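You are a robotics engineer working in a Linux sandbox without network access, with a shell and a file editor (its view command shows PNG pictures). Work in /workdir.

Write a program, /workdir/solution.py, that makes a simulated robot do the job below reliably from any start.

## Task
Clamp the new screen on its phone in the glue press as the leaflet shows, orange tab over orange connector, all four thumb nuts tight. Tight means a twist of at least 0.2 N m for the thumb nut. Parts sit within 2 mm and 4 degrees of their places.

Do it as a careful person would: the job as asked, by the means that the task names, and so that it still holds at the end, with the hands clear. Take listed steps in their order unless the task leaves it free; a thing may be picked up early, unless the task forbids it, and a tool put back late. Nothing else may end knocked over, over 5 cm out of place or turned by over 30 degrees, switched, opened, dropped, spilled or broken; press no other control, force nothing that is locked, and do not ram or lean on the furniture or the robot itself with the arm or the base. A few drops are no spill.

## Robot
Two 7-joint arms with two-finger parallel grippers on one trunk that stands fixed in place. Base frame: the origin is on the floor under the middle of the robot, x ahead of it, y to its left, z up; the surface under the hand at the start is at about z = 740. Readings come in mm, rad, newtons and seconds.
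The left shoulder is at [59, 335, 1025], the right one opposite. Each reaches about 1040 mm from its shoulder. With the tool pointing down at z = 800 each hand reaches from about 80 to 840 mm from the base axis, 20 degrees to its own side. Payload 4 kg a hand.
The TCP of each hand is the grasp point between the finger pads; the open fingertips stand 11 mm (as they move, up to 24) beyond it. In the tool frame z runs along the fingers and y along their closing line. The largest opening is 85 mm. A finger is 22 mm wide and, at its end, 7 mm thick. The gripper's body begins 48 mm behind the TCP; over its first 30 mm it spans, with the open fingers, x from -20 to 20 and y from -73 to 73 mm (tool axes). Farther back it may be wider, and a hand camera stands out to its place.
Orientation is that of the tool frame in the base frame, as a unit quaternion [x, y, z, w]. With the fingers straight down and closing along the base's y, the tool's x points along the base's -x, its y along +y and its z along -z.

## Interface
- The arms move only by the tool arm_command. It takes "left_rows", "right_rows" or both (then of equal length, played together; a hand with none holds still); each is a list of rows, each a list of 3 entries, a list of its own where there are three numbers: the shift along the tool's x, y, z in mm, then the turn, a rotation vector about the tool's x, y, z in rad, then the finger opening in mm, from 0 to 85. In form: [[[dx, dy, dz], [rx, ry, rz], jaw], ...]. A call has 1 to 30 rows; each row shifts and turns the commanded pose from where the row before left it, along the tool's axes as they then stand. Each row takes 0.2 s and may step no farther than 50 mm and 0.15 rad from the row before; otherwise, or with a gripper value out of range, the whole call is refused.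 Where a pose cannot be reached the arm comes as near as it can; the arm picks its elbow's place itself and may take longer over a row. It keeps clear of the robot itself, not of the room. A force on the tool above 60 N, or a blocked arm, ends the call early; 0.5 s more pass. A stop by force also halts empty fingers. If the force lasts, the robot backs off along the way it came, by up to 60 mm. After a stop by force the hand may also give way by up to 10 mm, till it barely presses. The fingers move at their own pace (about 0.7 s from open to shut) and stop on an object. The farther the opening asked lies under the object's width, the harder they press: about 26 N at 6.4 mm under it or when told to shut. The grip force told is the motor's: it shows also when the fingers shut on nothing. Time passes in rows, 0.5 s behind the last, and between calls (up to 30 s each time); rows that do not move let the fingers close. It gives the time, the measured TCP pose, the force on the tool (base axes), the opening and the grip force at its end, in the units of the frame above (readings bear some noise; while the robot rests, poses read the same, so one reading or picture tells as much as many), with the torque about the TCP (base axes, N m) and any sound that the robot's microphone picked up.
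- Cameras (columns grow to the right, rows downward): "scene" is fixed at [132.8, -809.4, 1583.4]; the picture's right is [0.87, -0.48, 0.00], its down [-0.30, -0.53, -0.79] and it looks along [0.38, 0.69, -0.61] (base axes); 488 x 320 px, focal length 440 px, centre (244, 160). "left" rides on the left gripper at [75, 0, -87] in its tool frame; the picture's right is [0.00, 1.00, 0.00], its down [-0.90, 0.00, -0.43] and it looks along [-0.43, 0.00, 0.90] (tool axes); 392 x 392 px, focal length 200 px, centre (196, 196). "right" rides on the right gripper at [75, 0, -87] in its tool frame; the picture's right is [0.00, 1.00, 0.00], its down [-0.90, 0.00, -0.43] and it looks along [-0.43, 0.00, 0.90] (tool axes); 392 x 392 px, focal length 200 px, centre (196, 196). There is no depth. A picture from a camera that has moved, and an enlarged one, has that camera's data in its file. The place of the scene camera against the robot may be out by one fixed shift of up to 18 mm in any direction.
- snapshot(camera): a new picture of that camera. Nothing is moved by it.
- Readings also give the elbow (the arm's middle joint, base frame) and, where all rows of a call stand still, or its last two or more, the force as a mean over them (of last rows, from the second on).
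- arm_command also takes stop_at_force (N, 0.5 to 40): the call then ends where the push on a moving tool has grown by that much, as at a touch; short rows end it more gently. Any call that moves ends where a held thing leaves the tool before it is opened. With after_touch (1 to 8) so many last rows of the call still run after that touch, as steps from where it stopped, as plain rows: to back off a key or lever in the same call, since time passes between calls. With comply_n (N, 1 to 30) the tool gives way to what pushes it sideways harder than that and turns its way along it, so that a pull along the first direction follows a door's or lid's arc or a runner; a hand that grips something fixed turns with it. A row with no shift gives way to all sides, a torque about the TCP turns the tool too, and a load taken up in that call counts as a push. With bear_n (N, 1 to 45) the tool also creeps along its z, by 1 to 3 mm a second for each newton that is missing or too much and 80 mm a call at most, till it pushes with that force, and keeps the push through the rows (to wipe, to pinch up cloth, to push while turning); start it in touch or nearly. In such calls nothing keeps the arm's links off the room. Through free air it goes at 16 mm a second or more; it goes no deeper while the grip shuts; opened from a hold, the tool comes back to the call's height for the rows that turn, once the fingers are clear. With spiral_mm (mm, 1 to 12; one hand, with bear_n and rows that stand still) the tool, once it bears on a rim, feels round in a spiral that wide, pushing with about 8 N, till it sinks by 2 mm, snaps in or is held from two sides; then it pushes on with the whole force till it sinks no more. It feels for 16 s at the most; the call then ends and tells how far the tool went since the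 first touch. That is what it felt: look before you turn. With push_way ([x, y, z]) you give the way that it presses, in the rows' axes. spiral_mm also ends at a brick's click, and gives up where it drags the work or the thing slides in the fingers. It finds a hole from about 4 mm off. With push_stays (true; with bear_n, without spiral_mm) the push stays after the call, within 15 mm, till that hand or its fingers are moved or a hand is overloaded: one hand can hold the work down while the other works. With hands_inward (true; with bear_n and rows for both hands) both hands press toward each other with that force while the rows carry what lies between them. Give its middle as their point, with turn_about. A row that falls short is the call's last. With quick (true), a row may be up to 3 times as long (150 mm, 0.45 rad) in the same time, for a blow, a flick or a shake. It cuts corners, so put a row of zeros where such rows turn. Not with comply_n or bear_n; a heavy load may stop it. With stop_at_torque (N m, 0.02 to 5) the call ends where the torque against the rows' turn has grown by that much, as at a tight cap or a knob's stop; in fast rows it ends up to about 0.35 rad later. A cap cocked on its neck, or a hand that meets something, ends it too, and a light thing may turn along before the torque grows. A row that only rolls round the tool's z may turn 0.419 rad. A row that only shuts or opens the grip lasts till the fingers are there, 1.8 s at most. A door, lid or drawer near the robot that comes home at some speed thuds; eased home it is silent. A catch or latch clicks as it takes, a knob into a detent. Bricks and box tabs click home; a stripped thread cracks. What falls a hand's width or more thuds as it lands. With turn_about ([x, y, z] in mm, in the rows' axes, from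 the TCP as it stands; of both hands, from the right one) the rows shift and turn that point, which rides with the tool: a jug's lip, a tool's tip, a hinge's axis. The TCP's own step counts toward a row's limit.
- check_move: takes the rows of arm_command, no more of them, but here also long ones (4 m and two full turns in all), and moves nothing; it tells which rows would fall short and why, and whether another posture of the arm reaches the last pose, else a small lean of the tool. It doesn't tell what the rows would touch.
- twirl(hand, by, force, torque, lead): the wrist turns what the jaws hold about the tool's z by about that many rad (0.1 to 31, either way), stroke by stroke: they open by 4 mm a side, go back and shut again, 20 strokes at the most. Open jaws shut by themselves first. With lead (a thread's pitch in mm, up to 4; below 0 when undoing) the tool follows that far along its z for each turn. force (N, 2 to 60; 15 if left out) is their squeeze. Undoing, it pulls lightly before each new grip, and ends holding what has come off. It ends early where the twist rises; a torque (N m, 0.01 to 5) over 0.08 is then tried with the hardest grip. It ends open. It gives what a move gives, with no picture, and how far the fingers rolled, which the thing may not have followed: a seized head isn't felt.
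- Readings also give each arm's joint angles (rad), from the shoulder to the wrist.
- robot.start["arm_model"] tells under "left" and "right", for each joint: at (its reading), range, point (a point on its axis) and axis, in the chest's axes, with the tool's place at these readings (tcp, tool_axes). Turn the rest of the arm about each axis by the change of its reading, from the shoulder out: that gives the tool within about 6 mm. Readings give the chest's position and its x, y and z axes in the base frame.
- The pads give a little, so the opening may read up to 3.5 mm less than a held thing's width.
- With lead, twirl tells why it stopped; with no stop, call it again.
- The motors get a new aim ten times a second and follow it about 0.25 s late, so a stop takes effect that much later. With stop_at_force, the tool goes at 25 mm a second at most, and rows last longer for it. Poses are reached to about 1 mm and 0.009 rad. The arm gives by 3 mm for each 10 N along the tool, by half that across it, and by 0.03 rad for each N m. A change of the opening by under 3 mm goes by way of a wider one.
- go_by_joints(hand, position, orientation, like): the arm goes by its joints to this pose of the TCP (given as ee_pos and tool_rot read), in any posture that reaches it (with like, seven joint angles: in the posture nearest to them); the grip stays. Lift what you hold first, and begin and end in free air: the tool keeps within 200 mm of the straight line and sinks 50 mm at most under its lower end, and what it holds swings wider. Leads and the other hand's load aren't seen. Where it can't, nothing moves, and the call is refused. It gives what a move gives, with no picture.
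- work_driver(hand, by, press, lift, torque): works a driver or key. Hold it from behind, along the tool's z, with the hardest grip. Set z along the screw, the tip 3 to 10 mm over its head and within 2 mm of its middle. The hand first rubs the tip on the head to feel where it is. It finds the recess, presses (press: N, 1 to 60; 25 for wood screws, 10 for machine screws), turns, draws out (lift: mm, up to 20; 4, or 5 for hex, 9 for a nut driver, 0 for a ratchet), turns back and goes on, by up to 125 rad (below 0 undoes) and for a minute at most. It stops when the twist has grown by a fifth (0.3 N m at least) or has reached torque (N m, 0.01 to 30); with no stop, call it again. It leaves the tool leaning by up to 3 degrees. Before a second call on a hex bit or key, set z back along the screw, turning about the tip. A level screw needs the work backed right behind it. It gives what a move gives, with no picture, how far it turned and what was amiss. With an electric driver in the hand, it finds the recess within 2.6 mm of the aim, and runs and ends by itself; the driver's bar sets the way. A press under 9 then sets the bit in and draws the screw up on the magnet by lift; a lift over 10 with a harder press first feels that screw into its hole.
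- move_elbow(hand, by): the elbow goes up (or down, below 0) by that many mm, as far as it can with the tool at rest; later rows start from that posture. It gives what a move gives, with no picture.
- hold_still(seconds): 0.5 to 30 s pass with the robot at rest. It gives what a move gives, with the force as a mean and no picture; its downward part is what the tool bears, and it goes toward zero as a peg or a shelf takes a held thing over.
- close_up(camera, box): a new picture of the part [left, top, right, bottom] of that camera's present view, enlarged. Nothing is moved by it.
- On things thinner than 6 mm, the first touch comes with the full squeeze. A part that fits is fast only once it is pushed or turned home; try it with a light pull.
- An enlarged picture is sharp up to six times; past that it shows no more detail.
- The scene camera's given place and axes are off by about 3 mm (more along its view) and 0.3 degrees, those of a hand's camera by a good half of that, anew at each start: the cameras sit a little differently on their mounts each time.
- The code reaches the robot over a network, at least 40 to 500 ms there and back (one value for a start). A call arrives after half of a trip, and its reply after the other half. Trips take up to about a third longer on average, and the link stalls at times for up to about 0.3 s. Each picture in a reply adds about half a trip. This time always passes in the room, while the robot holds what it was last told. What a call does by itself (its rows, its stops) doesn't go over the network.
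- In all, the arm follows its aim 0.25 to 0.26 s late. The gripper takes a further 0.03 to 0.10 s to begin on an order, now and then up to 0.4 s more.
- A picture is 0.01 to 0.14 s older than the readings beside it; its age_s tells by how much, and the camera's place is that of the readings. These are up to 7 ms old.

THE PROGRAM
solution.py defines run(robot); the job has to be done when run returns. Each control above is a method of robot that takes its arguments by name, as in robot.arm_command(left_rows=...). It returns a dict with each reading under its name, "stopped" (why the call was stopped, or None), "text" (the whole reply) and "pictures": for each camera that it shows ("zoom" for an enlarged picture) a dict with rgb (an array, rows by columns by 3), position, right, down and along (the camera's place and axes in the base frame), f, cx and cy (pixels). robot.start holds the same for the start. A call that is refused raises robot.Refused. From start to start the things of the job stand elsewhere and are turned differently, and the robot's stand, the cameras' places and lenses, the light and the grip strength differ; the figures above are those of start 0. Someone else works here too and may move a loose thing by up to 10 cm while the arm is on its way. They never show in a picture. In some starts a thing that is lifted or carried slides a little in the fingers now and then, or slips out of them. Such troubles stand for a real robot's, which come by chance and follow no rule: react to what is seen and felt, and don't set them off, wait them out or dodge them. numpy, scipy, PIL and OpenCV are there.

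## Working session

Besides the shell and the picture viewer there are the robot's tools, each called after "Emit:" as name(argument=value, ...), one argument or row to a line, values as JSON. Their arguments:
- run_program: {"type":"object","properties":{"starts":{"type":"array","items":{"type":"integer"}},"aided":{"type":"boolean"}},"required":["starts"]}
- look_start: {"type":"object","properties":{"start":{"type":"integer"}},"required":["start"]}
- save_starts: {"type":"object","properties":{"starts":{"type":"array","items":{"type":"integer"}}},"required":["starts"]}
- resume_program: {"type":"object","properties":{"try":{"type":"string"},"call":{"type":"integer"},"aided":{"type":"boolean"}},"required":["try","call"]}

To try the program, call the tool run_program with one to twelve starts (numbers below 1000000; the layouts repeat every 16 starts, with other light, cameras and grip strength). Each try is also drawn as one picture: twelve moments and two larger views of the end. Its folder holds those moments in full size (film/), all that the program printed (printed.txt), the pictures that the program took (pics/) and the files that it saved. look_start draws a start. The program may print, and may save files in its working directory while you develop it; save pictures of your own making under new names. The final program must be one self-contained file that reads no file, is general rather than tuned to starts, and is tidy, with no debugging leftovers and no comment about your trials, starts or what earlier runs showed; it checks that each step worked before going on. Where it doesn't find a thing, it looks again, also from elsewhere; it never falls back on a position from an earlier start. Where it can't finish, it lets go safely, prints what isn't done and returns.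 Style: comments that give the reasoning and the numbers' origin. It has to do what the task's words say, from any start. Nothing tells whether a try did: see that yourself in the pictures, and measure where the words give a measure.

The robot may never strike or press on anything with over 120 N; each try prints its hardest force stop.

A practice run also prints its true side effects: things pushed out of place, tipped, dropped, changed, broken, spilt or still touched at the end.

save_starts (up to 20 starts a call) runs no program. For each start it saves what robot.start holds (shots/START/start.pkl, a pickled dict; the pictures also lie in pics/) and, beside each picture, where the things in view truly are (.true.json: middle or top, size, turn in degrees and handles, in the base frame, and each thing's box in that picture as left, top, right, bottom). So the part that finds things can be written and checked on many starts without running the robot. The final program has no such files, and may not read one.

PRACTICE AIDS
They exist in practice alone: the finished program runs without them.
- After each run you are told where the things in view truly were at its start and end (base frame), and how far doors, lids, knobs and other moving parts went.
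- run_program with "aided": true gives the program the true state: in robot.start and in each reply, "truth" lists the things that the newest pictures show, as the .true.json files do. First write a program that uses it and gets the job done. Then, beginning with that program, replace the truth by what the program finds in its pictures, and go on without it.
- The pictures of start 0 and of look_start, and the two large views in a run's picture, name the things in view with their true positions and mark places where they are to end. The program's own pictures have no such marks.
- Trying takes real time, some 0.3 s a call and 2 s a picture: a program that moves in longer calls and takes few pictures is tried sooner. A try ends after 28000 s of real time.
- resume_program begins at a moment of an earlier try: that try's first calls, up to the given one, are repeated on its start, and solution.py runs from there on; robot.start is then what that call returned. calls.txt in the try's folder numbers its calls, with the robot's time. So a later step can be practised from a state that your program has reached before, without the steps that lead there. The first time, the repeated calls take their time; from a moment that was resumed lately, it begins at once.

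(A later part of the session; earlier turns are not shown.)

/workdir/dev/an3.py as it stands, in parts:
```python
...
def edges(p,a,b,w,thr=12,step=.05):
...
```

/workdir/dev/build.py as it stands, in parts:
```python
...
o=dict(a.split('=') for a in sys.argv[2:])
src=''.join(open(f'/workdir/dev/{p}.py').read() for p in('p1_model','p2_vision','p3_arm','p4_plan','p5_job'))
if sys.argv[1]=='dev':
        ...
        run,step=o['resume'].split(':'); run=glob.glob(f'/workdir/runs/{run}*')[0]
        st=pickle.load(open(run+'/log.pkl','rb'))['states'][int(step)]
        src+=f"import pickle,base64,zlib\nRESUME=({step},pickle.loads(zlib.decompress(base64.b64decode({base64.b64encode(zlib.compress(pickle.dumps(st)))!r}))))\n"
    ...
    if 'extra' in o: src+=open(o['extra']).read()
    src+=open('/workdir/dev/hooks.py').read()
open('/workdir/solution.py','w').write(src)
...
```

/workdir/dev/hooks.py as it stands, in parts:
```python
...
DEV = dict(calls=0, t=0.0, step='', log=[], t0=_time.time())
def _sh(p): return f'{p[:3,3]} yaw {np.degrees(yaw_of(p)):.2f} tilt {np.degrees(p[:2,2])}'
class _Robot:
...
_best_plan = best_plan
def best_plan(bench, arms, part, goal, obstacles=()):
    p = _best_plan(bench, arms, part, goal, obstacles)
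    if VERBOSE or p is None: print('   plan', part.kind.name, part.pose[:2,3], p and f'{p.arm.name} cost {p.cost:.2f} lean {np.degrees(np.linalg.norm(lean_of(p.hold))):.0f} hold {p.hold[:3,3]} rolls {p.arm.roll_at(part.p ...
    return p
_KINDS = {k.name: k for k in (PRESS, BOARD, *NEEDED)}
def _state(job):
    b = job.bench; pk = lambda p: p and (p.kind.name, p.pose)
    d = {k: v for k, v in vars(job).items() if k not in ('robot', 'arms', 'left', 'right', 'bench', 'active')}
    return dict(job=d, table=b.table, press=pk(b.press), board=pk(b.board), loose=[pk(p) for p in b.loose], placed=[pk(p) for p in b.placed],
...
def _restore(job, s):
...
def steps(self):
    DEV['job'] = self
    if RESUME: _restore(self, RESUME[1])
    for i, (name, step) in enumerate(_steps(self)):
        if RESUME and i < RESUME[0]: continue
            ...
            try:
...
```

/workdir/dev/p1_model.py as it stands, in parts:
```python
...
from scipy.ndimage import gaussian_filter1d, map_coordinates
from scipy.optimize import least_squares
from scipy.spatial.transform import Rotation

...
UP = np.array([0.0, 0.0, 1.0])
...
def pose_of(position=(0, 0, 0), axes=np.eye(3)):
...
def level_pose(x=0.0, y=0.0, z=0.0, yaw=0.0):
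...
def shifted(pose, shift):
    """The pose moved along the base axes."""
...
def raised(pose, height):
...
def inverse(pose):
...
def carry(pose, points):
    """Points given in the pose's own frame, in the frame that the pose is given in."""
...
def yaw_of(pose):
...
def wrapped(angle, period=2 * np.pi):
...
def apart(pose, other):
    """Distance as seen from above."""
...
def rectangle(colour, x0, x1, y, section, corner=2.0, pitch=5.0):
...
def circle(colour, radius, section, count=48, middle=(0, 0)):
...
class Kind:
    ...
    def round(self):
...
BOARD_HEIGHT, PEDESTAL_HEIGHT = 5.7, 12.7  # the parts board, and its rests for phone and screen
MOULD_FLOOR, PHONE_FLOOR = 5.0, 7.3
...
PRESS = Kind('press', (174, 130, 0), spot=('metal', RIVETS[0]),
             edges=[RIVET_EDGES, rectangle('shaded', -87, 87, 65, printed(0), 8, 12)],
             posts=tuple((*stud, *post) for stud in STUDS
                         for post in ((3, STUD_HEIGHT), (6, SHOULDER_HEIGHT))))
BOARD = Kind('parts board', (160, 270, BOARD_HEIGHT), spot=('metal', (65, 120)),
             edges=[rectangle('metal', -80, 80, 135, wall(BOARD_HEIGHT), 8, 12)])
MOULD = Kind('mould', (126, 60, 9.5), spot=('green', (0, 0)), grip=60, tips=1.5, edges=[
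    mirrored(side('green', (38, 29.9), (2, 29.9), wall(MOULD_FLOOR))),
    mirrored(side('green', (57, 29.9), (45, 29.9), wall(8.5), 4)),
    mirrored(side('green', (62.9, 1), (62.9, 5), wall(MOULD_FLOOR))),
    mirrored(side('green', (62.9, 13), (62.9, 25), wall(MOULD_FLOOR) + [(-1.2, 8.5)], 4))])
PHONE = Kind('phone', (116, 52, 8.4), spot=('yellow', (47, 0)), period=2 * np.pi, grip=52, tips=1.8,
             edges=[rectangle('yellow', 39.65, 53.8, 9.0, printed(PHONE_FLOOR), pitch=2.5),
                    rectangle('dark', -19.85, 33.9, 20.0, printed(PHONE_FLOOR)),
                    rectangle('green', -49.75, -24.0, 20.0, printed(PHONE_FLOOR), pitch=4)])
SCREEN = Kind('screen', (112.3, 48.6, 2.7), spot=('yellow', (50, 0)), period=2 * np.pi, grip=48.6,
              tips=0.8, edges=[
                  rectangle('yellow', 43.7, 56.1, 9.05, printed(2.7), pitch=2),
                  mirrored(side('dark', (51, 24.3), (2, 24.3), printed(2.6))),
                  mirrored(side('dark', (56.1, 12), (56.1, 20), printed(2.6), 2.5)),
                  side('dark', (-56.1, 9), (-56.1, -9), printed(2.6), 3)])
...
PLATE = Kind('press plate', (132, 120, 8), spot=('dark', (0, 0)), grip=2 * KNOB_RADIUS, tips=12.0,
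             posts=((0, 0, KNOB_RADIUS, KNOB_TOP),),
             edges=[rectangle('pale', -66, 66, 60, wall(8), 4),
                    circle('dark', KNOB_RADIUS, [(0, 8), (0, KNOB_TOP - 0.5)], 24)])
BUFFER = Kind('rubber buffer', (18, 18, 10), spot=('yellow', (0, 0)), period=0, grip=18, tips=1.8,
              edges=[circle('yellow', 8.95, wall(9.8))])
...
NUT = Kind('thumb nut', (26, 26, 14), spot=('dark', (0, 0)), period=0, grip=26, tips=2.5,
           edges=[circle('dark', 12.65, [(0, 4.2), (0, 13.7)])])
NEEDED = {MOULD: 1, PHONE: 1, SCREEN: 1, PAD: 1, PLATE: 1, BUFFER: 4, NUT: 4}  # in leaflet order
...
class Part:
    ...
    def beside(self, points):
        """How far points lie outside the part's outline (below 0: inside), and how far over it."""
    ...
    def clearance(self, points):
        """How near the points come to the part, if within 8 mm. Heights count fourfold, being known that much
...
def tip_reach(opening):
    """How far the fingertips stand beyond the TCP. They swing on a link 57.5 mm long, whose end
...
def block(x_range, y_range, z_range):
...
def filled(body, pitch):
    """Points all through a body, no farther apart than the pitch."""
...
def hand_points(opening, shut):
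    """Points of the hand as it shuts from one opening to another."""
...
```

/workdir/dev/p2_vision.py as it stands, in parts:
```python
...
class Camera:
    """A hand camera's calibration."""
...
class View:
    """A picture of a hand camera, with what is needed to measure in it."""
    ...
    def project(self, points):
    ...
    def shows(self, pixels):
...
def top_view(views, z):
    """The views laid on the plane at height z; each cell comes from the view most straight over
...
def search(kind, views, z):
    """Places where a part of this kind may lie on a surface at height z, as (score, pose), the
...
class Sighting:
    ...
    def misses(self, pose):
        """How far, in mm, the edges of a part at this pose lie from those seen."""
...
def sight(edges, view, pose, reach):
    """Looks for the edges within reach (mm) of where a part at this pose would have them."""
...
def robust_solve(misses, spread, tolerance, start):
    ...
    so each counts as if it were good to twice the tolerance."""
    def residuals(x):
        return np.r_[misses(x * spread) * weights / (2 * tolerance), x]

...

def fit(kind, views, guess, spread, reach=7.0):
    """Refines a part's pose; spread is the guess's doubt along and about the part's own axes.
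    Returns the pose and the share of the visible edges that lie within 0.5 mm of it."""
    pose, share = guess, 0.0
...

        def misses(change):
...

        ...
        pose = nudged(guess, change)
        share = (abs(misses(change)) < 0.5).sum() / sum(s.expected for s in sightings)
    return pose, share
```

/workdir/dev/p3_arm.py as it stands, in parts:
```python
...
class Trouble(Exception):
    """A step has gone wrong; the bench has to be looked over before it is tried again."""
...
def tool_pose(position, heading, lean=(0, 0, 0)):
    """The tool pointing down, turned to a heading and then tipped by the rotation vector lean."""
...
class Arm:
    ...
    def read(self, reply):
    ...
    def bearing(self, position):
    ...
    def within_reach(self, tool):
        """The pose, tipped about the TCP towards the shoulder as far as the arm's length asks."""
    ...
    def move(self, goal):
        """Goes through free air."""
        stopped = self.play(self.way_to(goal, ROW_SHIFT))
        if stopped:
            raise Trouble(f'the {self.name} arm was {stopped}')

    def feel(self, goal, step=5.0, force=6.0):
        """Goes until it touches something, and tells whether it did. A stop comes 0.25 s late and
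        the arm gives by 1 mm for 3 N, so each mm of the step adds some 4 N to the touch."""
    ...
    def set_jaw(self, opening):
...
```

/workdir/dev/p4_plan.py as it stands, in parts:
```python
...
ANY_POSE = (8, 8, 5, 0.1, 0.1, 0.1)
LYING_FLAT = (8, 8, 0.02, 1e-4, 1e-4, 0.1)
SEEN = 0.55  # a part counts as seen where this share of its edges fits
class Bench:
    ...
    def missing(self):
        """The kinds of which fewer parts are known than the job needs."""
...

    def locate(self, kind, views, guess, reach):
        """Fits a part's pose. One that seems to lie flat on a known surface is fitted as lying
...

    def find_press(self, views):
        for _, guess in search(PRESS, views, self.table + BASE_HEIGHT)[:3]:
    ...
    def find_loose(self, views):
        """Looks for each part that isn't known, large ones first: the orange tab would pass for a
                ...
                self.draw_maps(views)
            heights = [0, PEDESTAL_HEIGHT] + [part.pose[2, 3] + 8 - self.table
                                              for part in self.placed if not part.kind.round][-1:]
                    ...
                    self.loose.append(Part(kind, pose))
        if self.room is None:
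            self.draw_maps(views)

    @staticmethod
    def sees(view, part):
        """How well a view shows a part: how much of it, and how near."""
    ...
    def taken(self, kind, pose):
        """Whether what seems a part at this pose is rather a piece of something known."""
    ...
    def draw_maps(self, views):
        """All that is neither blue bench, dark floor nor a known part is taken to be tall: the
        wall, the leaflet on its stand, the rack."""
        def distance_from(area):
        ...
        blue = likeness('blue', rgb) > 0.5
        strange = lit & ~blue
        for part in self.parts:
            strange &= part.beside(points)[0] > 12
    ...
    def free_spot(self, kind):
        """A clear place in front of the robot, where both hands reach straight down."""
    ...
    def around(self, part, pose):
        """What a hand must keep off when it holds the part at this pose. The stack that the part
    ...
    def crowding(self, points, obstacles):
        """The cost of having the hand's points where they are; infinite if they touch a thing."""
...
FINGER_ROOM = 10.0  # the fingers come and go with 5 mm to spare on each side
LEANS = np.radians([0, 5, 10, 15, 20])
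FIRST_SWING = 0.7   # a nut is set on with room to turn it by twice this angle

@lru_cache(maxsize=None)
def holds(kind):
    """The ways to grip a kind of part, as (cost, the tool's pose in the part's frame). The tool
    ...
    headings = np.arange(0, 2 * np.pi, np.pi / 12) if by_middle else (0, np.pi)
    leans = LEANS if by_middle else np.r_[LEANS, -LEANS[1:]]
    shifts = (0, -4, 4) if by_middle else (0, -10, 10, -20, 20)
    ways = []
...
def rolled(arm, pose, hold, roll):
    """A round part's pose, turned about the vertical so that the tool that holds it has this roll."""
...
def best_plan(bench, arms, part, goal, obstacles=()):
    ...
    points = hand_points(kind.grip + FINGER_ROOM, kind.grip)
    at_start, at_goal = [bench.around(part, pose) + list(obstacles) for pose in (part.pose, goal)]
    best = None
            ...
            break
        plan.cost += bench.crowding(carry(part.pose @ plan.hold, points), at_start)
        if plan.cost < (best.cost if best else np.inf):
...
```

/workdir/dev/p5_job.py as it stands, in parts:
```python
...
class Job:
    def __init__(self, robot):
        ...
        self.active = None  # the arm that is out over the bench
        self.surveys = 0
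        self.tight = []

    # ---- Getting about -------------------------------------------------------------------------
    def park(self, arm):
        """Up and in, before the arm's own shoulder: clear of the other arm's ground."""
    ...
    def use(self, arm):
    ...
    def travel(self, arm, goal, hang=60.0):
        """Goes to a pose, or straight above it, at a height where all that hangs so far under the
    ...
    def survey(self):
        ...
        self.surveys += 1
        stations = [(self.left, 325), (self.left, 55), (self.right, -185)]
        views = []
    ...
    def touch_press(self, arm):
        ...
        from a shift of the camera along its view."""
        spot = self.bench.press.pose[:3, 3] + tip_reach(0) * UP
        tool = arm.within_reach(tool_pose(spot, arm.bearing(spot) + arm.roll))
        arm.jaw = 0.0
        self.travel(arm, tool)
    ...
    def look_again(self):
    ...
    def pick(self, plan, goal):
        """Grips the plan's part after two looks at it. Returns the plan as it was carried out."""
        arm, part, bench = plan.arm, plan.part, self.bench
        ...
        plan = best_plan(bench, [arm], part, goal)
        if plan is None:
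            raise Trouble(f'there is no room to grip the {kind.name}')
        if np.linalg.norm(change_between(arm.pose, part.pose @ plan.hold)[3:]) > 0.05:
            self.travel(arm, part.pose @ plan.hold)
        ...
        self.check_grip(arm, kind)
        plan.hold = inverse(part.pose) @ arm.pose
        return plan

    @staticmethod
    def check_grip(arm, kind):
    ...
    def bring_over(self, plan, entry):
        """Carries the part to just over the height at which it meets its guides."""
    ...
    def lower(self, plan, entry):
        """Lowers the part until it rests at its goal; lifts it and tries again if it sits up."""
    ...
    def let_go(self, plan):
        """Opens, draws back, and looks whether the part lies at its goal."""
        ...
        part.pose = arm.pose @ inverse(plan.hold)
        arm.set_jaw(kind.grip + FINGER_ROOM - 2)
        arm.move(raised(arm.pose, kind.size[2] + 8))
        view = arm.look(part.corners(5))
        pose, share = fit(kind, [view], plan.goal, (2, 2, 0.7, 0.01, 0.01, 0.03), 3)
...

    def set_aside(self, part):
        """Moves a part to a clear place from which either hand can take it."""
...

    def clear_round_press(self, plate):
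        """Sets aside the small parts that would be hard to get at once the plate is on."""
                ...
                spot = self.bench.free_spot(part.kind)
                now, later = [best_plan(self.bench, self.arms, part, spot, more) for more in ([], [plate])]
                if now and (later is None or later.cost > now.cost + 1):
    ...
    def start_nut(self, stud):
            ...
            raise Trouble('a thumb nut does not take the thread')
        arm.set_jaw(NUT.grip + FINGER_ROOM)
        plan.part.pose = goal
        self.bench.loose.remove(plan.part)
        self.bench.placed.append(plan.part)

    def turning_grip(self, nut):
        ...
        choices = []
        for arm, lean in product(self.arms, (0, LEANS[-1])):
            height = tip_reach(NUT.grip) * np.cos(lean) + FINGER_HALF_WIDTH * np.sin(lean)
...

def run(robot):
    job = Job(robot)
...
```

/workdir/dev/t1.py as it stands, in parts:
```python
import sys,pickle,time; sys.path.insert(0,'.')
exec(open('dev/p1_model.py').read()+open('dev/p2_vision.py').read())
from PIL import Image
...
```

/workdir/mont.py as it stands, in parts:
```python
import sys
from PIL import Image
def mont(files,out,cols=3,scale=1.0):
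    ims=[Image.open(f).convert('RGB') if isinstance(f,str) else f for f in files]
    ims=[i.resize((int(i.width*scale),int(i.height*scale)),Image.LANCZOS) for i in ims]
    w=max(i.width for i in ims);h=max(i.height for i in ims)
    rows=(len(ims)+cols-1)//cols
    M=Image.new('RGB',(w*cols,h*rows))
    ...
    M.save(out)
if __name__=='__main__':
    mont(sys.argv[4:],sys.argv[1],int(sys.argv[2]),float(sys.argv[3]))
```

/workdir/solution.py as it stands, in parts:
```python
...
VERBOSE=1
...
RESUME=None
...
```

```bash
cd /workdir; python3 - <<'E'
s=open('dev/p2_vision.py').read()
a=s.index("    def residuals(x):"); b=s.index("def fit(")
s=s[:a]+'''    x, unit = start / spread, np.eye(len(spread))
    for widen in (4, 2, 1, 1, 1):  # Gauss-Newton steps, with ever less patience for outliers
        now = misses(x * spread)
        slopes = np.stack([(misses((x + 1e-3 * step) * spread) - now) / 1e-3 for step in unit])
        weighted = slopes / (1 + (now / (widen * tolerance)) ** 2) / (2 * tolerance) ** 2
        x = x - np.linalg.solve(weighted @ slopes.T + unit, weighted @ now + x)
    return x * spread


'''+s[b:]
s=s.replace('''        share = (abs(misses(change)) < 0.5).sum() / sum(s.expected for s in sightings)
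''','''        close = abs(misses(change)) < np.concatenate([np.maximum(s.scale, 0.5) for s in sightings])
        share = close.sum() / sum(s.expected for s in sightings)
''').replace("that lie within 0.5 mm of it.","that lie within 0.5 mm or a pixel of it.")
open('dev/p2_vision.py','w').write(s)
s=open('dev/p1_model.py').read()
s=s.replace("from scipy.optimize import least_squares\n","")
open('dev/p1_model.py','w').write(s)

s=open('dev/p4_plan.py').read()
a=s.index("    def locate("); b=s.index("    def find_press")
s=s[:a]+'''    def surface_under(self, kind, pose):
        """The height at which a part would lie flat at this place."""
        under = [part for part in (self.board, self.press, *self.placed)
                 if part and not part.kind.round and part.beside(pose[:3, 3])[0] < 0]
        if not under:
            return self.table
        if under[-1] is self.board and kind in (PHONE, SCREEN):
            return self.table + PEDESTAL_HEIGHT
        floors = {MOULD: MOULD_FLOOR, PHONE: PHONE_FLOOR}
        return under[-1].pose[2, 3] + floors.get(under[-1].kind, under[-1].kind.size[2])

    def locate(self, kind, views, guess, reach):
        """Fits a part's pose, and returns it with the share of edges that fit. The part is taken
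        to lie flat, which is the more exact fit, unless a free pose suits the pictures better."""
        # A round part's turn is free, so the grips tried can be parallel to the press's sides.
        yaw = yaw_of(self.press.pose if kind.round else guess)
        flat = level_pose(*guess[:2, 3], self.surface_under(kind, guess), yaw)
        flat, flat_share = fit(kind, views, flat, LYING_FLAT, reach)
        if flat_share > 0.92:
            return flat, flat_share
        free, free_share = fit(kind, views, level_pose(*guess[:3, 3], yaw), ANY_POSE, reach)
        return (free, free_share) if free_share > flat_share + 0.08 else (flat, flat_share)

'''+s[b:]
a=s.index("            heights = [0, PEDESTAL_HEIGHT]"); b=s.index("        if self.room is None:\n            self.draw_maps(views)\n\n    @static")
s=s[:a]+'''            heights = [self.table, self.table + PEDESTAL_HEIGHT][::-1 if kind in (PHONE, SCREEN) else 1]
            if self.placed:  # it may have fallen on the stack
                heights.append(self.surface_under(kind, self.press.pose))
            for height in heights:
                if kind in self.missing():
                    self.find(kind, views, height)
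'''+s[b:]
s=s.replace('''    @staticmethod
    def sees''','''    def find(self, kind, views, height):
        for score, guess in search(kind, views, height):
            if score < 0.45 or kind not in self.missing():
                break
            if not self.taken(kind, guess):
                best = sorted(views, key=lambda view: -self.sees(view, Part(kind, guess)))[:3]
                pose, share = self.locate(kind, best, guess, 6)
                if share > SEEN and not self.taken(kind, pose):
                    self.loose.append(Part(kind, pose))

    @staticmethod
    def sees''')
open('dev/p4_plan.py','w').write(s)
E
cat > dev/off.py <<'E'
# offline access to a run's views and states
import sys,pickle,time,glob; sys.path.insert(0,'/workdir'); sys.path.insert(0,'/workdir/dev')
exec(''.join(open(f'/workdir/dev/{p}.py').read() for p in('p1_model','p2_vision','p3_arm','p4_plan','p5_job')))
from PIL import Image
from mont import mont
np.set_printoptions(precision=2,suppress=True,linewidth=170)
KINDS={k.name:k for k in (PRESS,BOARD,*NEEDED)}
def show(p): return f'{p[:3,3]} yaw {np.degrees(yaw_of(p)):.2f} tilt {np.degrees(p[:2,2])}'
class Run:
    def __init__(s,name):
        s.dir=glob.glob(f'/workdir/runs/{name}*')[0]; s.d=pickle.load(open(s.dir+'/log.pkl','rb')); s.log=s.d['log']; s.states=s.d['states']
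        s.cams={}
        for h,c in s.d['cams'].items():
            s.cams[h]=Camera.__new__(Camera); vars(s.cams[h]).update(c)
    def view(s,n):
        d=s.d['views'][n]; v=View.__new__(View); v.camera=s.cams[d['hand']]; v.opening=d['opening']; v.rgb=d['rgb'].astype(np.float32)/np.float32(d['level'])
        v.focus=d['focus']; v.centre=d['centre']; v.stated_tool=d['stated']; v.n=n
        v.hidden=np.unpackbits(d['hidden'])[:v.rgb.shape[0]*v.rgb.shape[1]].reshape(v.rgb.shape[:2]); return v
    def bench(s,i):
        st=s.states[i]; b=Bench(); up=lambda p:p and Part(KINDS[p[0]],p[1])
        b.table=st['table']; b.press=up(st['press']); b.board=up(st['board']); b.loose=[up(p) for p in st['loose']]; b.placed=[up(p) for p in st['placed']]
        big=lambda m:None if m is None else np.kron(m,np.ones((2,2)))
        b.room,b.bare=big(st['room']),big(st['bare']); return b
    def last_fit(s,n): return [l for l in s.log if l['views'][-1]==n][-1]
def overlay(view,kind=None,pose=None,k=1,gamma=.8):
    im=(255*np.clip(view.rgb*view.camera.level/255,0,1)**gamma).astype(np.uint8)
    im[view.hidden>0]=(im[view.hidden>0]*.8+[40,0,40]).astype(np.uint8)
    im=cv2.resize(im,None,fx=k,fy=k,interpolation=cv2.INTER_CUBIC)
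    for e in (kind.edges if kind else []):
        s=sight(e,view,pose,.9)
        for u,m in zip(s.pixels,s.misses(pose)): cv2.circle(im,tuple(int(x) for x in np.round((u+.5)*k-.5)),1,(0,255,0) if abs(m)<.25 else (255,0,0),-1)
    cv2.putText(im,str(view.n),(4,14),0,.5,(255,255,0),1)
    return Image.fromarray(im)
def sheet(run,ns,cols=3,k=1,out='/workdir/pics/m1.png'):
    ims=[]
    for n in ns:
        l=run.last_fit(n); ims.append(overlay(run.view(n),KINDS[l['kind']],l['pose'],k))
    mont(ims,out,cols,1)
if __name__=='__main__' and len(sys.argv)>3 and sys.argv[1]=='sheet':
    sheet(Run(sys.argv[2]),[int(a) for a in sys.argv[5:]],int(sys.argv[3]),float(sys.argv[4]))
E
cat > dev/t5.py <<'E'
exec(open('/workdir/dev/off.py').read())
r=Run('008'); b=r.bench(1); b.loose=[]; b.board=None; b.room=None
views=[r.view(n) for n in (4,5,7,8,11,12)]
t=time.time(); b.find_loose(views); print(time.time()-t)
for p in b.parts: print(p.kind.name,show(p.pose))
rgb=np.clip(top_view(views,740)*200,0,255).astype(np.uint8)
rgb[b.room<0]=rgb[b.room<0]*.5+[100,0,0]
Image.fromarray(rgb[::-1,::-1]).resize((840,570)).save('pics/m1.png')
for vs in ([31],): 
    p,s=b.locate(MOULD,[r.view(n) for n in vs],b.loose[0].pose,8); print(show(p),s)
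E
python3 dev/t5.py
```

```text
15.133132219314575
press [675.01 100.28 751.94] yaw -90.09 tilt [-0. -0.]
parts board [639.23 315.66 739.93] yaw 89.73 tilt [ 0. -0.]
mould [783.11 178.9  739.94] yaw 89.08 tilt [-0. -0.]
phone [637.37 320.29 770.54] yaw -89.04 tilt [-3.37 -8.3 ]
screen [551.24 321.17 764.02] yaw -89.88 tilt [-8.    3.64]
pressure pad [548.87 128.91 739.94] yaw 170.96 tilt [ 0. -0.]
press plate [ 681.79 -118.44  739.93] yaw 79.59 tilt [0. 0.]
rubber buffer [ 646.3  -226.36  736.56] yaw -91.28 tilt [-7.02 17.85]
rubber buffer [590.89  -7.36 739.94] yaw -90.09 tilt [-0. -0.]
rubber buffer [545.94   4.08 739.94] yaw -90.09 tilt [-0. -0.]
rubber buffer [539.9   55.42 736.1 ] yaw -90.09 tilt [0.01 2.35]
thumb nut [476.48 202.41 739.94] yaw -90.09 tilt [ 0. -0.]
thumb nut [670.41  -4.03 739.94] yaw -90.09 tilt [-0. -0.]
thumb nut [640.92 200.97 739.94] yaw -90.09 tilt [ 0. -0.]
thumb nut [ 486.3  -239.94  739.94] yaw -90.09 tilt [0. 0.]
[782.35 178.85 743.03] yaw 90.53 tilt [-0.32 -3.08] 1.0
```

View /workdir/pics/m1.png

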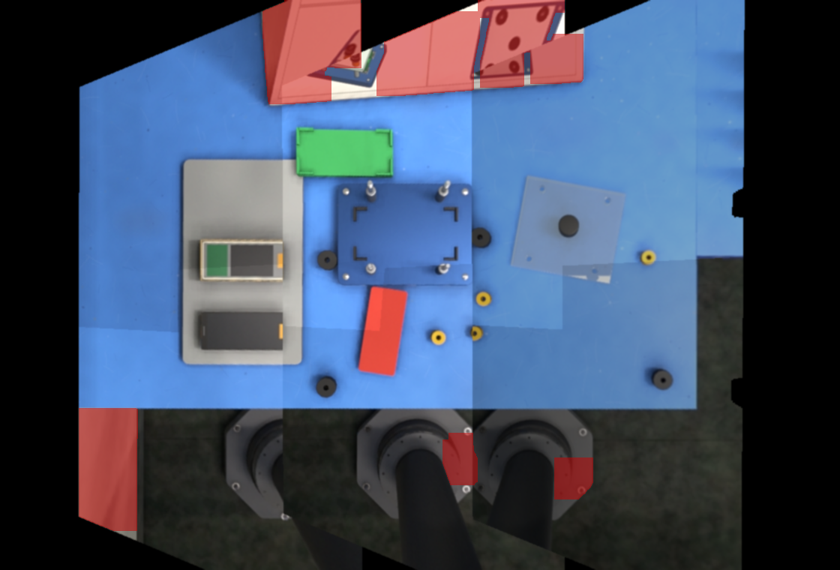

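```bash
cd /workdir; cat > dev/t6.py <<'E'
exec(open('/workdir/dev/off.py').read())
r=Run('008')
ims=[]
for k,g,ns in((PHONE,(640,315.5,752.7,-np.pi/2),(4,5,7,8)),(SCREEN,(550,316,752.7,-np.pi/2),(4,5,7,8)),(BUFFER,(646,-223,740,0),(11,12)),(BUFFER,(541,57,740,0),(7,8,11,12))):
    for n in ns:
        v=r.view(n); p,s=fit(k,[v],level_pose(*g),LYING_FLAT,5); print(k.name,n,show(p),round(s,2))
    p,s=fit(k,[r.view(n) for n in ns],level_pose(*g),LYING_FLAT,5); print(k.name,show(p),round(s,2))
    p,s=fit(k,[r.view(n) for n in ns],level_pose(*g),ANY_POSE,5); print(k.name,show(p),round(s,2))
views=[r.view(n) for n in (4,5,7,8,11,12)]
for k,z in((PHONE,752.7),(SCREEN,752.7),(BUFFER,740)): print([(round(s,2),p[:2,3].round(1).tolist()) for s,p in search(k,views,z)[:6]])
import json
for f in sorted(glob.glob(r.dir+'/pics/*.json'))[:8]: print(f[-20:],json.load(open(f)).get('age_s'))
E
python3 dev/t6.py
```

```text
phone 4 [638.42 315.8  752.7 ] yaw -89.20 tilt [0. 0.] 1.0
phone 5 [640.37 315.53 752.7 ] yaw -91.18 tilt [ 0. -0.] 0.82
phone 7 [640.  315.5 752.7] yaw -90.00 tilt [0. 0.] 0.0
phone 8 [640.  315.5 752.7] yaw -90.00 tilt [0. 0.] 0.0
phone [638.35 315.64 752.7 ] yaw -89.38 tilt [-0.  0.] 0.87
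phone [637.32 320.54 771.54] yaw -89.01 tilt [-3.49 -8.64] 1.0
screen 4 [549.8  315.88 752.7 ] yaw -90.32 tilt [ 0. -0.] 0.84
screen 5 [549.87 315.84 752.7 ] yaw -90.23 tilt [ 0. -0.] 0.85
screen 7 [550.  316.  752.7] yaw -90.00 tilt [0. 0.] 0.0
screen 8 [550.  316.  752.7] yaw -90.00 tilt [0. 0.] 0.0
screen [549.82 315.86 752.7 ] yaw -90.31 tilt [ 0. -0.] 0.85
screen [549.88 316.08 753.56] yaw -90.35 tilt [ 0.78 -0.36] 0.85
rubber buffer 11 [ 646. -223.  740.] yaw 0.00 tilt [0. 0.] 0.0
rubber buffer 12 [ 644.7  -222.43  740.  ] yaw 0.00 tilt [-0.  0.] 0.83
rubber buffer [ 644.75 -222.45  740.  ] yaw 0.00 tilt [-0.  0.] 0.8
rubber buffer [ 646.57 -226.9   732.56] yaw 0.58 tilt [-4.82 13.58] 0.98
rubber buffer 7 [540.46  56.6  740.  ] yaw -0.00 tilt [0. 0.] 0.62
rubber buffer 8 [541.  57. 740.] yaw 0.00 tilt [0. 0.] 0.0
rubber buffer 11 [541.  57. 740.] yaw 0.00 tilt [0. 0.] 0.0
rubber buffer 12 [541.  57. 740.] yaw 0.00 tilt [0. 0.] 0.0
rubber buffer [540.46  56.6  740.  ] yaw -0.00 tilt [0. 0.] 0.61
rubber buffer [539.92  55.43 736.13] yaw 0.00 tilt [-0.1   2.34] 1.0
[(np.float64(0.78), [639.5, 314.0])]
[(np.float64(0.63), [550.2, 316.2])]
[(np.float64(1.0), [645.0, -222.0]), (np.float64(1.0), [591.0, -7.0]), (np.float64(1.0), [545.7, 4.3]), (np.float64(1.0), [540.2, 56.7]), (np.float64(0.78), [642.0, 266.0]), (np.float64(0.55), [548.0, 265.0])]
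0/pics/000_left.json 0.055
/pics/000_right.json 0.054
/pics/000_scene.json 0.049
0/pics/005_zoom.json 0.043
0/pics/006_zoom.json 0.047
0/pics/008_zoom.json 0.035
0/pics/009_zoom.json 0.049
0/pics/013_zoom.json 0.024
```

```bash
cd /workdir; cat > dev/t6.py <<'E'
exec(open('/workdir/dev/off.py').read())
r=Run('008')
def crop(n,k,g,half,z=6):
    v=r.view(n); p,s=fit(k,[v],level_pose(*g),LYING_FLAT,5); im=overlay(v,k,p,z,1); u=(v.project(p[:3,3]+[0,0,5])+.5)*z
    return im.crop((int(u[0]-half*z),int(u[1]-half*z),int(u[0]+half*z),int(u[1]+half*z))).resize((400,400))
mont([crop(4,PHONE,(640,315.5,752.7,-np.pi/2),62,4),crop(7,BUFFER,(541,57,740,0),16,12),crop(12,BUFFER,(645,-222,740,0),16,12)],'pics/m1.png',3)
E
python3 dev/t6.py
```

```text
(no output)
```

View /workdir/pics/m1.png

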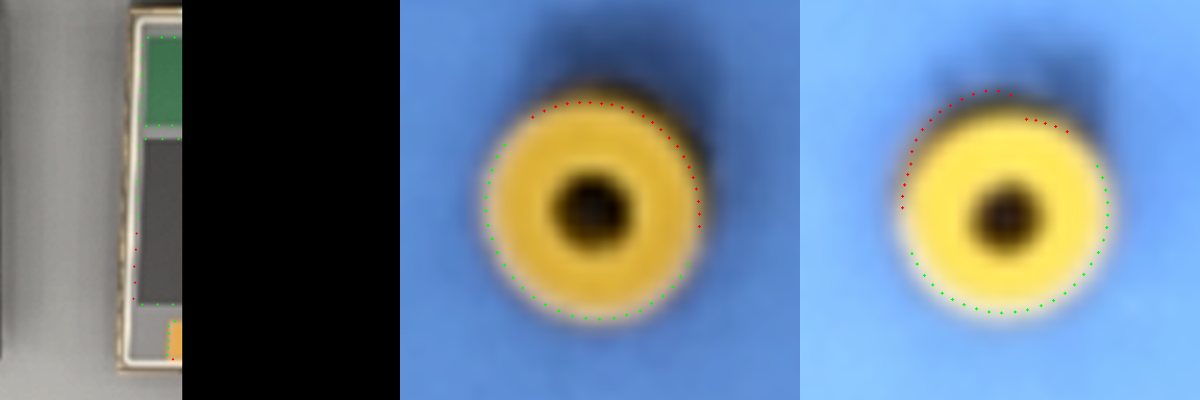

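```bash
cd /workdir; python3 - <<'E'
s=open('dev/p4_plan.py').read()
s=s.replace('''    def locate(self, kind, views, guess, reach):
        """Fits a part's pose, and returns it with the share of edges that fit. The part is taken
        to lie flat, which is the more exact fit, unless a free pose suits the pictures better."""''','''    def locate(self, kind, views, guess, reach, margin=0.08):
        """Fits a part's pose, and returns it with the share of edges that fit. The part is taken
        to lie flat, which is the more exact fit, unless a free pose does better by the margin."""''')
s=s.replace("if flat_share > 0.92:","if flat_share > 1 - margin:").replace("flat_share + 0.08 else","flat_share + margin else").replace("self.locate(kind, best, guess, 6)","self.locate(kind, best, guess, 6, margin=0.4)")
s=s.replace("if share > SEEN and not self.taken(kind, pose):","if share > 0.45 and not self.taken(kind, pose):")
s=s.replace('''        wall, the leaflet on its stand, the rack."""''','''        wall, the leaflet on its stand, the rack, and whatever no view shows."""''').replace("strange = lit & ~blue\n","strange = lit & ~blue | (rgb.max(-1) == 0)\n")
s+='''def fingertip_at(arm, point, heading):
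    """The tool's pose with its shut fingertips at a point, leaning as far as the reach asks."""
    tool = tool_pose(point + tip_reach(0) * UP, heading)
    for _ in range(2):
        tool = arm.within_reach(tool)
        tips = carry(tool, [(x, y, tip_reach(0)) for x in (-11, 11) for y in (-7.5, 7.5)])
        tool = shifted(tool, point - (*tips[:, :2].mean(0), tips[:, 2].min()))
    return tool


def best_pull(bench, arms, part):
    """For a flat part that lies too far out to be gripped: how to draw it nearer with the shut
    fingertips behind one of its sides. Returns the arm, the tool's first and last pose and the
    part's pose after it, or None."""
    arm = min(arms, key=lambda arm: apart(part.pose, pose_of(arm.shoulder)))
    length, width, _ = part.kind.size
    outline = np.vstack([edges.points for edges in [rectangle('', -length / 2, length / 2, width / 2, [], 0)]])
    outline = np.c_[outline, np.full(len(outline), 1.5)]
    others = bench.around(part, part.pose)
    choices = []
    for normal in np.array([(1, 0, 0), (-1, 0, 0), (0, 1, 0), (0, -1, 0)]):
        out = part.pose[:3, :3] @ normal * (1, 1, 0)
        behind = carry(part.pose, normal * (length / 2, width / 2, 0))
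        behind[2] = max(bench.surface_under(part.kind, pose_of(behind + 15 * out)), behind[2]) + 1.5
        headings = yaw_of(part.pose) + np.arange(4) * np.pi / 2
        heading = min(headings, key=lambda h: abs(wrapped(h - arm.bearing(behind) - np.pi)))
        first = fingertip_at(arm, behind + 17 * out, heading)  # 11 for the fingers, 6 to spare
        if bench.crowding(carry(first, hand_points(0, 0)), others) == np.inf:
            continue
        for way in range(10, 100, 6):
            moved, last = shifted(part.pose, -way * out), shifted(first, -(way + 6) * out)
            # Where the fingers will come down beside it, the part needs 16 mm of room.
            if (min([other.clearance(carry(moved, outline)) for other in others], default=8) < 2
                    or bench.crowding(carry(last, hand_points(0, 0)), others) == np.inf):
                break
            choices.append((apart(moved, pose_of(arm.shoulder)), way, first, last, moved))
    return arm, choices


'''
open('dev/p4_plan.py','w').write(s)
E
grep -n "def best_pull" -A45 dev/p4_plan.py | head -5
```

```text
258:def best_pull(bench, arms, part):
259-    """For a flat part that lies too far out to be gripped: how to draw it nearer with the shut
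260-    fingertips behind one of its sides. Returns the arm, the tool's first and last pose and the
261-    part's pose after it, or None."""
262-    arm = min(arms, key=lambda arm: apart(part.pose, pose_of(arm.shoulder)))
```

```bash
cd /workdir; python3 - <<'E'
s=open('dev/p4_plan.py').read()
s=s[:s.index("def best_pull")]+'''def best_pull(bench, arm, part):
    """For a flat part that lies too far out to be gripped: how to draw it nearer with the shut
    fingertips behind one of its sides. Returns the tool's first pose and the way, or None."""
    length, width, _ = part.kind.size
    outline = filled(block((-length / 2, length / 2), (-width / 2, width / 2), (1.5, 1.5)), 4)
    others = [other for other in bench.parts if other is not part]
    spot, home = bench.free_spot(part.kind), pose_of(arm.shoulder)
    choices = []
    for side_middle in np.array([(length, 0, 0), (-length, 0, 0), (0, width, 0), (0, -width, 0)]) / 2:
        behind = carry(part.pose, side_middle)
        out = (behind - part.pose[:3, 3]) * (1, 1, 0) / np.linalg.norm(side_middle)
        headings = yaw_of(part.pose) + np.arange(4) * np.pi / 2
        heading = min(headings, key=lambda h: abs(wrapped(h - arm.bearing(behind) - np.pi)))
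        # The fingertips are 11 mm to their side, and come down with 6 mm to spare.
        first = fingertip_at(arm, behind + 17 * out + 2 * UP, heading)
        for way in range(0, 100, 6):
            moved = shifted(part.pose, -way * out)
            gain = apart(part.pose, home) - apart(moved, home)
            if (gain < 0 or min(other.clearance(carry(moved, outline)) for other in others) < 2 or
                    bench.crowding(carry(shifted(first, -way * out), hand_points(0, 0)), others) > 9):
                break
            if gain > 5:  # best is a place where it can be gripped, else the nearest
                plan = best_plan(bench, [arm], part, spot, start=moved)
                choices.append((plan.cost + way / 100 if plan else 100 - gain / 10, first, -way * out))
    return min(choices, key=lambda choice: choice[0])[1:] if choices else None


'''
s=s.replace('''def best_plan(bench, arms, part, goal, obstacles=()):
    """The easiest way to bring a part to a goal with one grip, or None."""
    kind, options = part.kind, []
    swing = FIRST_SWING if kind is NUT and goal[2, 3] > bench.table + 1 else 0
    for arm, (cost, hold) in product(arms, holds(kind)):
        pick = part.pose @ hold
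''','''def best_plan(bench, arms, part, goal, start=None, obstacles=()):
    """The easiest way to bring a part to a goal with one grip, or None."""
    kind, options = part.kind, []
    start = part.pose if start is None else start
    onto_press = goal[2, 3] > bench.table + 1
    swing = FIRST_SWING if kind is NUT and onto_press else 0
    for arm, (cost, hold) in product(arms, holds(kind, WORKING_LEAN if onto_press else MOST_LEAN)):
        pick = start @ hold
''').replace("for pose in (part.pose, goal)]","for pose in (start, goal)]").replace("carry(part.pose @ plan.hold, points), at_start","carry(start @ plan.hold, points), at_start")
s=s.replace("LEANS = np.radians([0, 5, 10, 15, 20])\n","WORKING_LEAN, MOST_LEAN = np.radians([20, 30])  # at the press, and to fetch a part from far out\n")
s=s.replace("def holds(kind):","def holds(kind, most_lean):").replace("    leans = LEANS if by_middle else np.r_[LEANS, -LEANS[1:]]\n","    leans = np.arange(0 if by_middle else -most_lean, most_lean + 0.01, np.radians(5))\n")
open('dev/p4_plan.py','w').write(s)

s=open('dev/p3_arm.py').read()
s=s.replace('''        if stopped:
            raise Trouble(f'the {self.name} arm was {stopped}')
''','''        if stopped:
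            raise Trouble(f'the {self.name} arm was {stopped}')
        if np.linalg.norm(self.pose[:3, 3] - goal[:3, 3]) > 12:
            raise Trouble(f'the {self.name} arm has fallen short')
''')
open('dev/p3_arm.py','w').write(s)

s=open('dev/p5_job.py').read()
s=s.replace("(0, LEANS[-1])","(0, WORKING_LEAN)")
s=s.replace("stations = [(self.left, 325), (self.left, 55), (self.right, -185)]","stations = [(self.left, 335), (self.left, 40), (self.right, -255)]")
s=s.replace('''        spot = self.bench.press.pose[:3, 3] + tip_reach(0) * UP
        tool = arm.within_reach(tool_pose(spot, arm.bearing(spot) + arm.roll))
''','''        spot = self.bench.press.pose[:3, 3]
        tool = fingertip_at(arm, spot, arm.bearing(spot) + arm.roll)
''')
s=s.replace('''        """Grips the plan's part after two looks at it. Returns the plan as it was carried out."""''','''        """Grips the plan's part after two looks at it. Returns the plan as it was carried out, or
        None if the first look shows that this hand can't bring it to the goal."""''')
s=s.replace('''        if plan is None:
            raise Trouble(f'there is no room to grip the {kind.name}')
''','''        if plan is None:
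            return None
''')
s=s.replace('''        plan.hold = inverse(part.pose) @ arm.pose
        return plan
''','''        plan.hold = inverse(part.pose) @ arm.pose
        self.carrying = plan
        return plan
''')
s=s.replace('''        self.surveys = 0
        self.tight = []
''','''        self.carrying = None  # the plan for the part in its fingers
        self.surveys = 0
''')
s=s.replace('''        arm.set_jaw(kind.grip + FINGER_ROOM - 2)
''','''        arm.set_jaw(kind.grip + FINGER_ROOM - 2)
        self.carrying = None
''')
a=s.index("    def set_aside"); b=s.index("    def clear_round_press")
s=s[:a]+'''    def pull_nearer(self, part):
        arm = min(self.arms, key=lambda arm: apart(part.pose, pose_of(arm.shoulder)))
        pull = None if part.kind.round or part.kind is PLATE else best_pull(self.bench, arm, part)
        if pull is None:
            raise Trouble(f'the {part.kind.name} cannot be gripped where it lies')
        first, way = pull
        self.use(arm)
        arm.jaw = 0.0
        self.travel(arm, first)
        if arm.feel(first):
            raise Trouble(f'there is no room behind the {part.kind.name}')
        if arm.feel(shifted(first, way * (1 + 6 / np.linalg.norm(way))), step=3):
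            raise Trouble(f'the {part.kind.name} does not slide')
        arm.move(shifted(arm.pose, -3 * way / np.linalg.norm(way)))
        part.pose = shifted(part.pose, way)

    def set_aside(self, part):
        """Moves a part towards a clear place from which either hand can take it."""
        spot = self.bench.free_spot(part.kind)
        plan = best_plan(self.bench, self.arms, part, spot)
        if plan is None:
            return self.pull_nearer(part)
        plan = self.pick(plan, spot)
        if plan:
            self.bring_over(plan, 0)
            self.lower(plan, 0)
            self.let_go(plan)

    def take(self, kind, goal):
        """Grips the loose part of this kind that is easiest to bring to the goal."""
        for _ in range(6):
            parts = [part for part in self.bench.loose if part.kind is kind]
            parts = [part for part in parts if apart(part.pose, goal) < 20] or parts  # one in the way
            if not parts:
                raise Trouble(f'no {kind.name} is found')
            plans = [best_plan(self.bench, self.arms, part, goal) for part in parts]
            if not any(plans):
                self.set_aside(parts[0])
            elif self.pick(min(filter(None, plans), key=lambda plan: plan.cost), goal):
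                return self.carrying
        raise Trouble(f'the {kind.name} cannot be brought to its place')

    def put(self, kind, goal, entry):
        """Puts a part at a goal, where it meets its guides at the height entry above it."""
        for _ in range(3):
            plan = self.take(kind, goal)
            self.bring_over(plan, entry)
            self.lower(plan, entry)
            if self.let_go(plan):
                self.bench.loose.remove(plan.part)
                self.bench.placed.append(plan.part)
                return
        raise Trouble(f'the {kind.name} does not lie right')

'''+s[b:]
s=s.replace("best_plan(self.bench, self.arms, part, spot, more) for more","best_plan(self.bench, self.arms, part, spot, obstacles=more) for more")
s=s.replace('''        arm.set_jaw(NUT.grip + FINGER_ROOM)
        plan.part.pose = goal
''','''        arm.set_jaw(NUT.grip + FINGER_ROOM)
        self.carrying = None
        plan.part.pose = goal
''')
a=s.index("def run(robot)")
s=s[:a].rstrip()+'''

    def free_hand(self):
        """Sets down on the bench what the hand still holds, and opens it."""
        arm, plan, self.carrying = self.active, self.carrying, None
        if plan and arm.width > arm.jaw + 3:
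            spot = self.bench.free_spot(plan.part.kind)
            tool = rolled(arm, spot, plan.hold, np.pi) @ plan.hold
            self.travel(arm, tool)
            arm.feel(raised(tool, -5), step=3, force=4)
        if arm:
            arm.set_jaw(arm.width + FINGER_ROOM - 2)

    def attempt(self, name, step):
        """Does a step, looking the bench over anew after each mishap. Tells whether it is done."""
        for failures in range(6):
            try:
                if failures:
                    self.free_hand()
                    if self.bench.room is not None:
                        self.look_again()
                step()
                return True
            except (Trouble, self.robot.Refused) as trouble:
                print(f'{name}: {trouble}')
        return False

    def withdraw(self):
        self.free_hand()
        for arm in self.arms:
            self.park(arm)


def run(robot):
    job = Job(robot)
    steps = list(job.steps())
    while steps and job.attempt(*steps[0]):
        steps.pop(0)
    try:
        job.withdraw()
    except (Trouble, robot.Refused) as trouble:
        print(f'The hands may not be clear: {trouble}')
    if steps:
        print('Not done: ' + '; '.join(name for name, _ in steps))
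    else:
        print('The screen is clamped on its phone, with all four thumb nuts tight.')
'''
open('dev/p5_job.py','w').write(s)
s=open('dev/hooks.py').read()
s=s.replace('''def best_plan(bench, arms, part, goal, obstacles=()):
    p = _best_plan(bench, arms, part, goal, obstacles)
    if VERBOSE or p is None: print''','''def best_plan(bench, arms, part, goal, start=None, obstacles=()):
    p = _best_plan(bench, arms, part, goal, start, obstacles)
    if (VERBOSE or p is None) and start is None: print''').replace("'bench', 'active')}","'bench', 'active', 'carrying')}")
s=s.replace("    if RESUME: _restore(self, RESUME[1])\n","    if RESUME: _restore(self, RESUME[1])\n")
open('dev/hooks.py','w').write(s)
E
python3 dev/build.py dev v=1 until=6
```

```text
1602 lines
```

Emit:
run_program(
  starts=[0],
)

```text
start 0: the program ran to its end; ended at 539 s after 365 calls; force stops 0; side effects: none; picture: runs/009_start0/film.png
truly, at the start (base frame, mm): phone mould middle [782.0, 179.0, 748.0], turned -89.0 degrees; open phone middle [640.0, 315.0, 757.0], turned -90.0 degrees; replacement screen middle [550.0, 316.0, 754.0], turned -90.0 degrees; pressure pad middle [549.0, 129.0, 744.0], turned 171.0 degrees; press plate middle [683.0, -119.0, 756.0], turned -100.0 degrees; rubber buffer middle [592.0, -8.0, 745.0], turned -31.0 degrees; rubber buffer middle [546.0, 4.0, 745.0], turned 49.0 degrees; rubber buffer middle [646.0, -223.0, 745.0], turned 11.0 degrees; rubber buffer middle [541.0, 57.0, 745.0], turned 112.0 degrees; thumb nut middle [477.0, 202.0, 747.0], turned 96.0 degrees; thumb nut middle [641.0, 201.0, 747.0], turned -168.0 degrees; thumb nut middle [487.0, -241.0, 747.0], turned 176.0 degrees; thumb nut middle [671.0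, -5.0, 747.0], turned -110.0 degrees; screen parts board middle [640.0, 315.0, 746.0], turned -90.0 degrees
truly, at the end (base frame, mm): phone mould middle [675.0, 100.0, 757.0], turned -90.0 degrees; open phone middle [675.0, 100.0, 762.0], turned -90.0 degrees; replacement screen middle [675.0, 101.0, 767.0], turned -90.0 degrees; pressure pad middle [549.0, 129.0, 744.0], turned 171.0 degrees; press plate middle [683.0, -119.0, 756.0], turned -100.0 degrees; rubber buffer middle [592.0, -8.0, 745.0], turned -31.0 degrees; rubber buffer middle [546.0, 4.0, 745.0], turned 49.0 degrees; rubber buffer middle [646.0, -223.0, 745.0], turned 11.0 degrees; rubber buffer middle [541.0, 57.0, 745.0], turned 112.0 degrees; thumb nut middle [477.0, 202.0, 747.0], turned 96.0 degrees; thumb nut middle [641.0, 201.0, 747.0], turned -168.0 degrees; thumb nut middle [671.0, -5.0, 747.0], turned -110.0 degrees; screen parts board middle [640.0, 315.0, 746.0], turned -90.0 degrees; loan phone middle [728.0, -425.0, 814.0], turned -90.0 degrees
. 1250.] q7 1.145  
   fit screen v[353] [675.13 101.1  764.42] yaw -91.51 tilt [-0. -0.] share 0.56 moved [1.23 0.54 0.  ]
   fit screen v[353] [674.31 100.08 768.77] yaw -90.51 tilt [-0.67  1.79] share 0.93 moved [ 2.28 -0.25  4.35]
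   plan screen [674.31 100.08] left cost -0.40 lean 0 hold [-0.    0.   21.94] rolls 1.92 1.93
    #354 t523.4 arm_co l n1 {} p[673.4 100.8 861.5] w59.1 g0.2 F[ 0.1  0.1 -0.2] T[0.   0.   0.01] el[ 402.  252. 1257.] q7 1.114  
    #355 t526.7 arm_co l n13 {'stop_at_force': 6.0} p[674.5 101.9 796.5] w59.1 g0.0 F[ 0.  -0.2 -0.2] T[-0.01  0.   -0.03] el[ 418.  251. 1233.] q7 1.114  
   fit screen v[353, 356] [674.25 100.95 764.43] yaw -90.50 tilt [ 0. -0.] share 0.51 moved [-0.87 -0.06  0.  ]
   fit screen v[353, 356] [674.7  100.35 767.25] yaw -90.80 tilt [-1.98  0.81] share 0.78 moved [-0.27  0.39 -1.52]
   fit screen v[356] [674.73 100.09 767.01] yaw -90.68 tilt [-1.93  0.81] share 0.90 moved [ 0.26  0.03 -0.25]
    #357 t529.0 arm_co l n3 {'stop_at_force': 4} p[674.3 100.  789.3] w59.1 g0.1 F[ 0.3  0.2 -0.9] T[-0.02  0.02 -0.02] el[ 416.  243. 1233.] q7 1.094  
    #358 t529.9 arm_co l n1 {'stop_at_force': 6.0} p[673.8 101.7 789.5] w59.1 g0.1 F[ 0.8 -0.1  0.3] T[ 0.02  0.02 -0.01] el[ 416.  245. 1233.] q7 1.093  
    #359 t530.8 arm_co l n1 {'stop_at_force': 6.0} p[674.2 100.2 788.9] w59.1 g0.1 F[ 0.6 -0.7  0.1] T[0.02 0.01 0.03] el[ 416.  244. 1234.] q7 1.087  
    #360 t531.7 arm_co l n1 {'stop_at_force': 6.0} p[673.6 101.1 789.7] w59.1 g0.2 F[-1.6  0.9  0.6] T[-0.03  0.01  0.02] el[ 412.  246. 1233.] q7 1.098  
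    #361 t532.6 arm_co l n1 {'stop_at_force': 6.0} p[673.7 100.7 789.4] w59.1 g0.1 F[0.4 0.2 0.5] T[-0.01  0.01 -0.02] el[ 415.  249. 1232.] q7 1.096  
    #362 t533.7 arm_co l n1 {} p[673.7 100.  791.3] w40.5 g0.6 F[-0.5  0.2  2.9] T[0.   0.05 0.02] el[ 415.  241. 1233.] q7 1.086  
  TROUBLE the screen is not in the fingers call 362
screen onto the phone: the screen is not in the fingers
    #363 t534.9 arm_co l n1 {} p[673.2 100.3 789.3] w48.1 g0.1 F[-0.4 -0.7  0.3] T[ 0.01  0.   -0.02] el[ 412.  244. 1233.] q7 1.086  
    #364 t536.0 arm_co l n2 {} p[674.3 100.3 861.7] w48.1 g0.0 F[-0.5 -0.4 -0.6] T[0.02 0.06 0.03] el[ 399.  248. 1261.] q7 1.101  
    #365 t539.4 arm_co l n10 {} p[ 390.8  369.1 1001. ] w48.1 g0.0 F[ 0.8 -0.2 -0.4] T[-0.04  0.    0.04] el[ 104.  351. 1444.] q7 1.192  
Not done: screen onto the phone; pad onto the screen; make room round the press; plate onto the studs
END call 365 t 539 real 663
```

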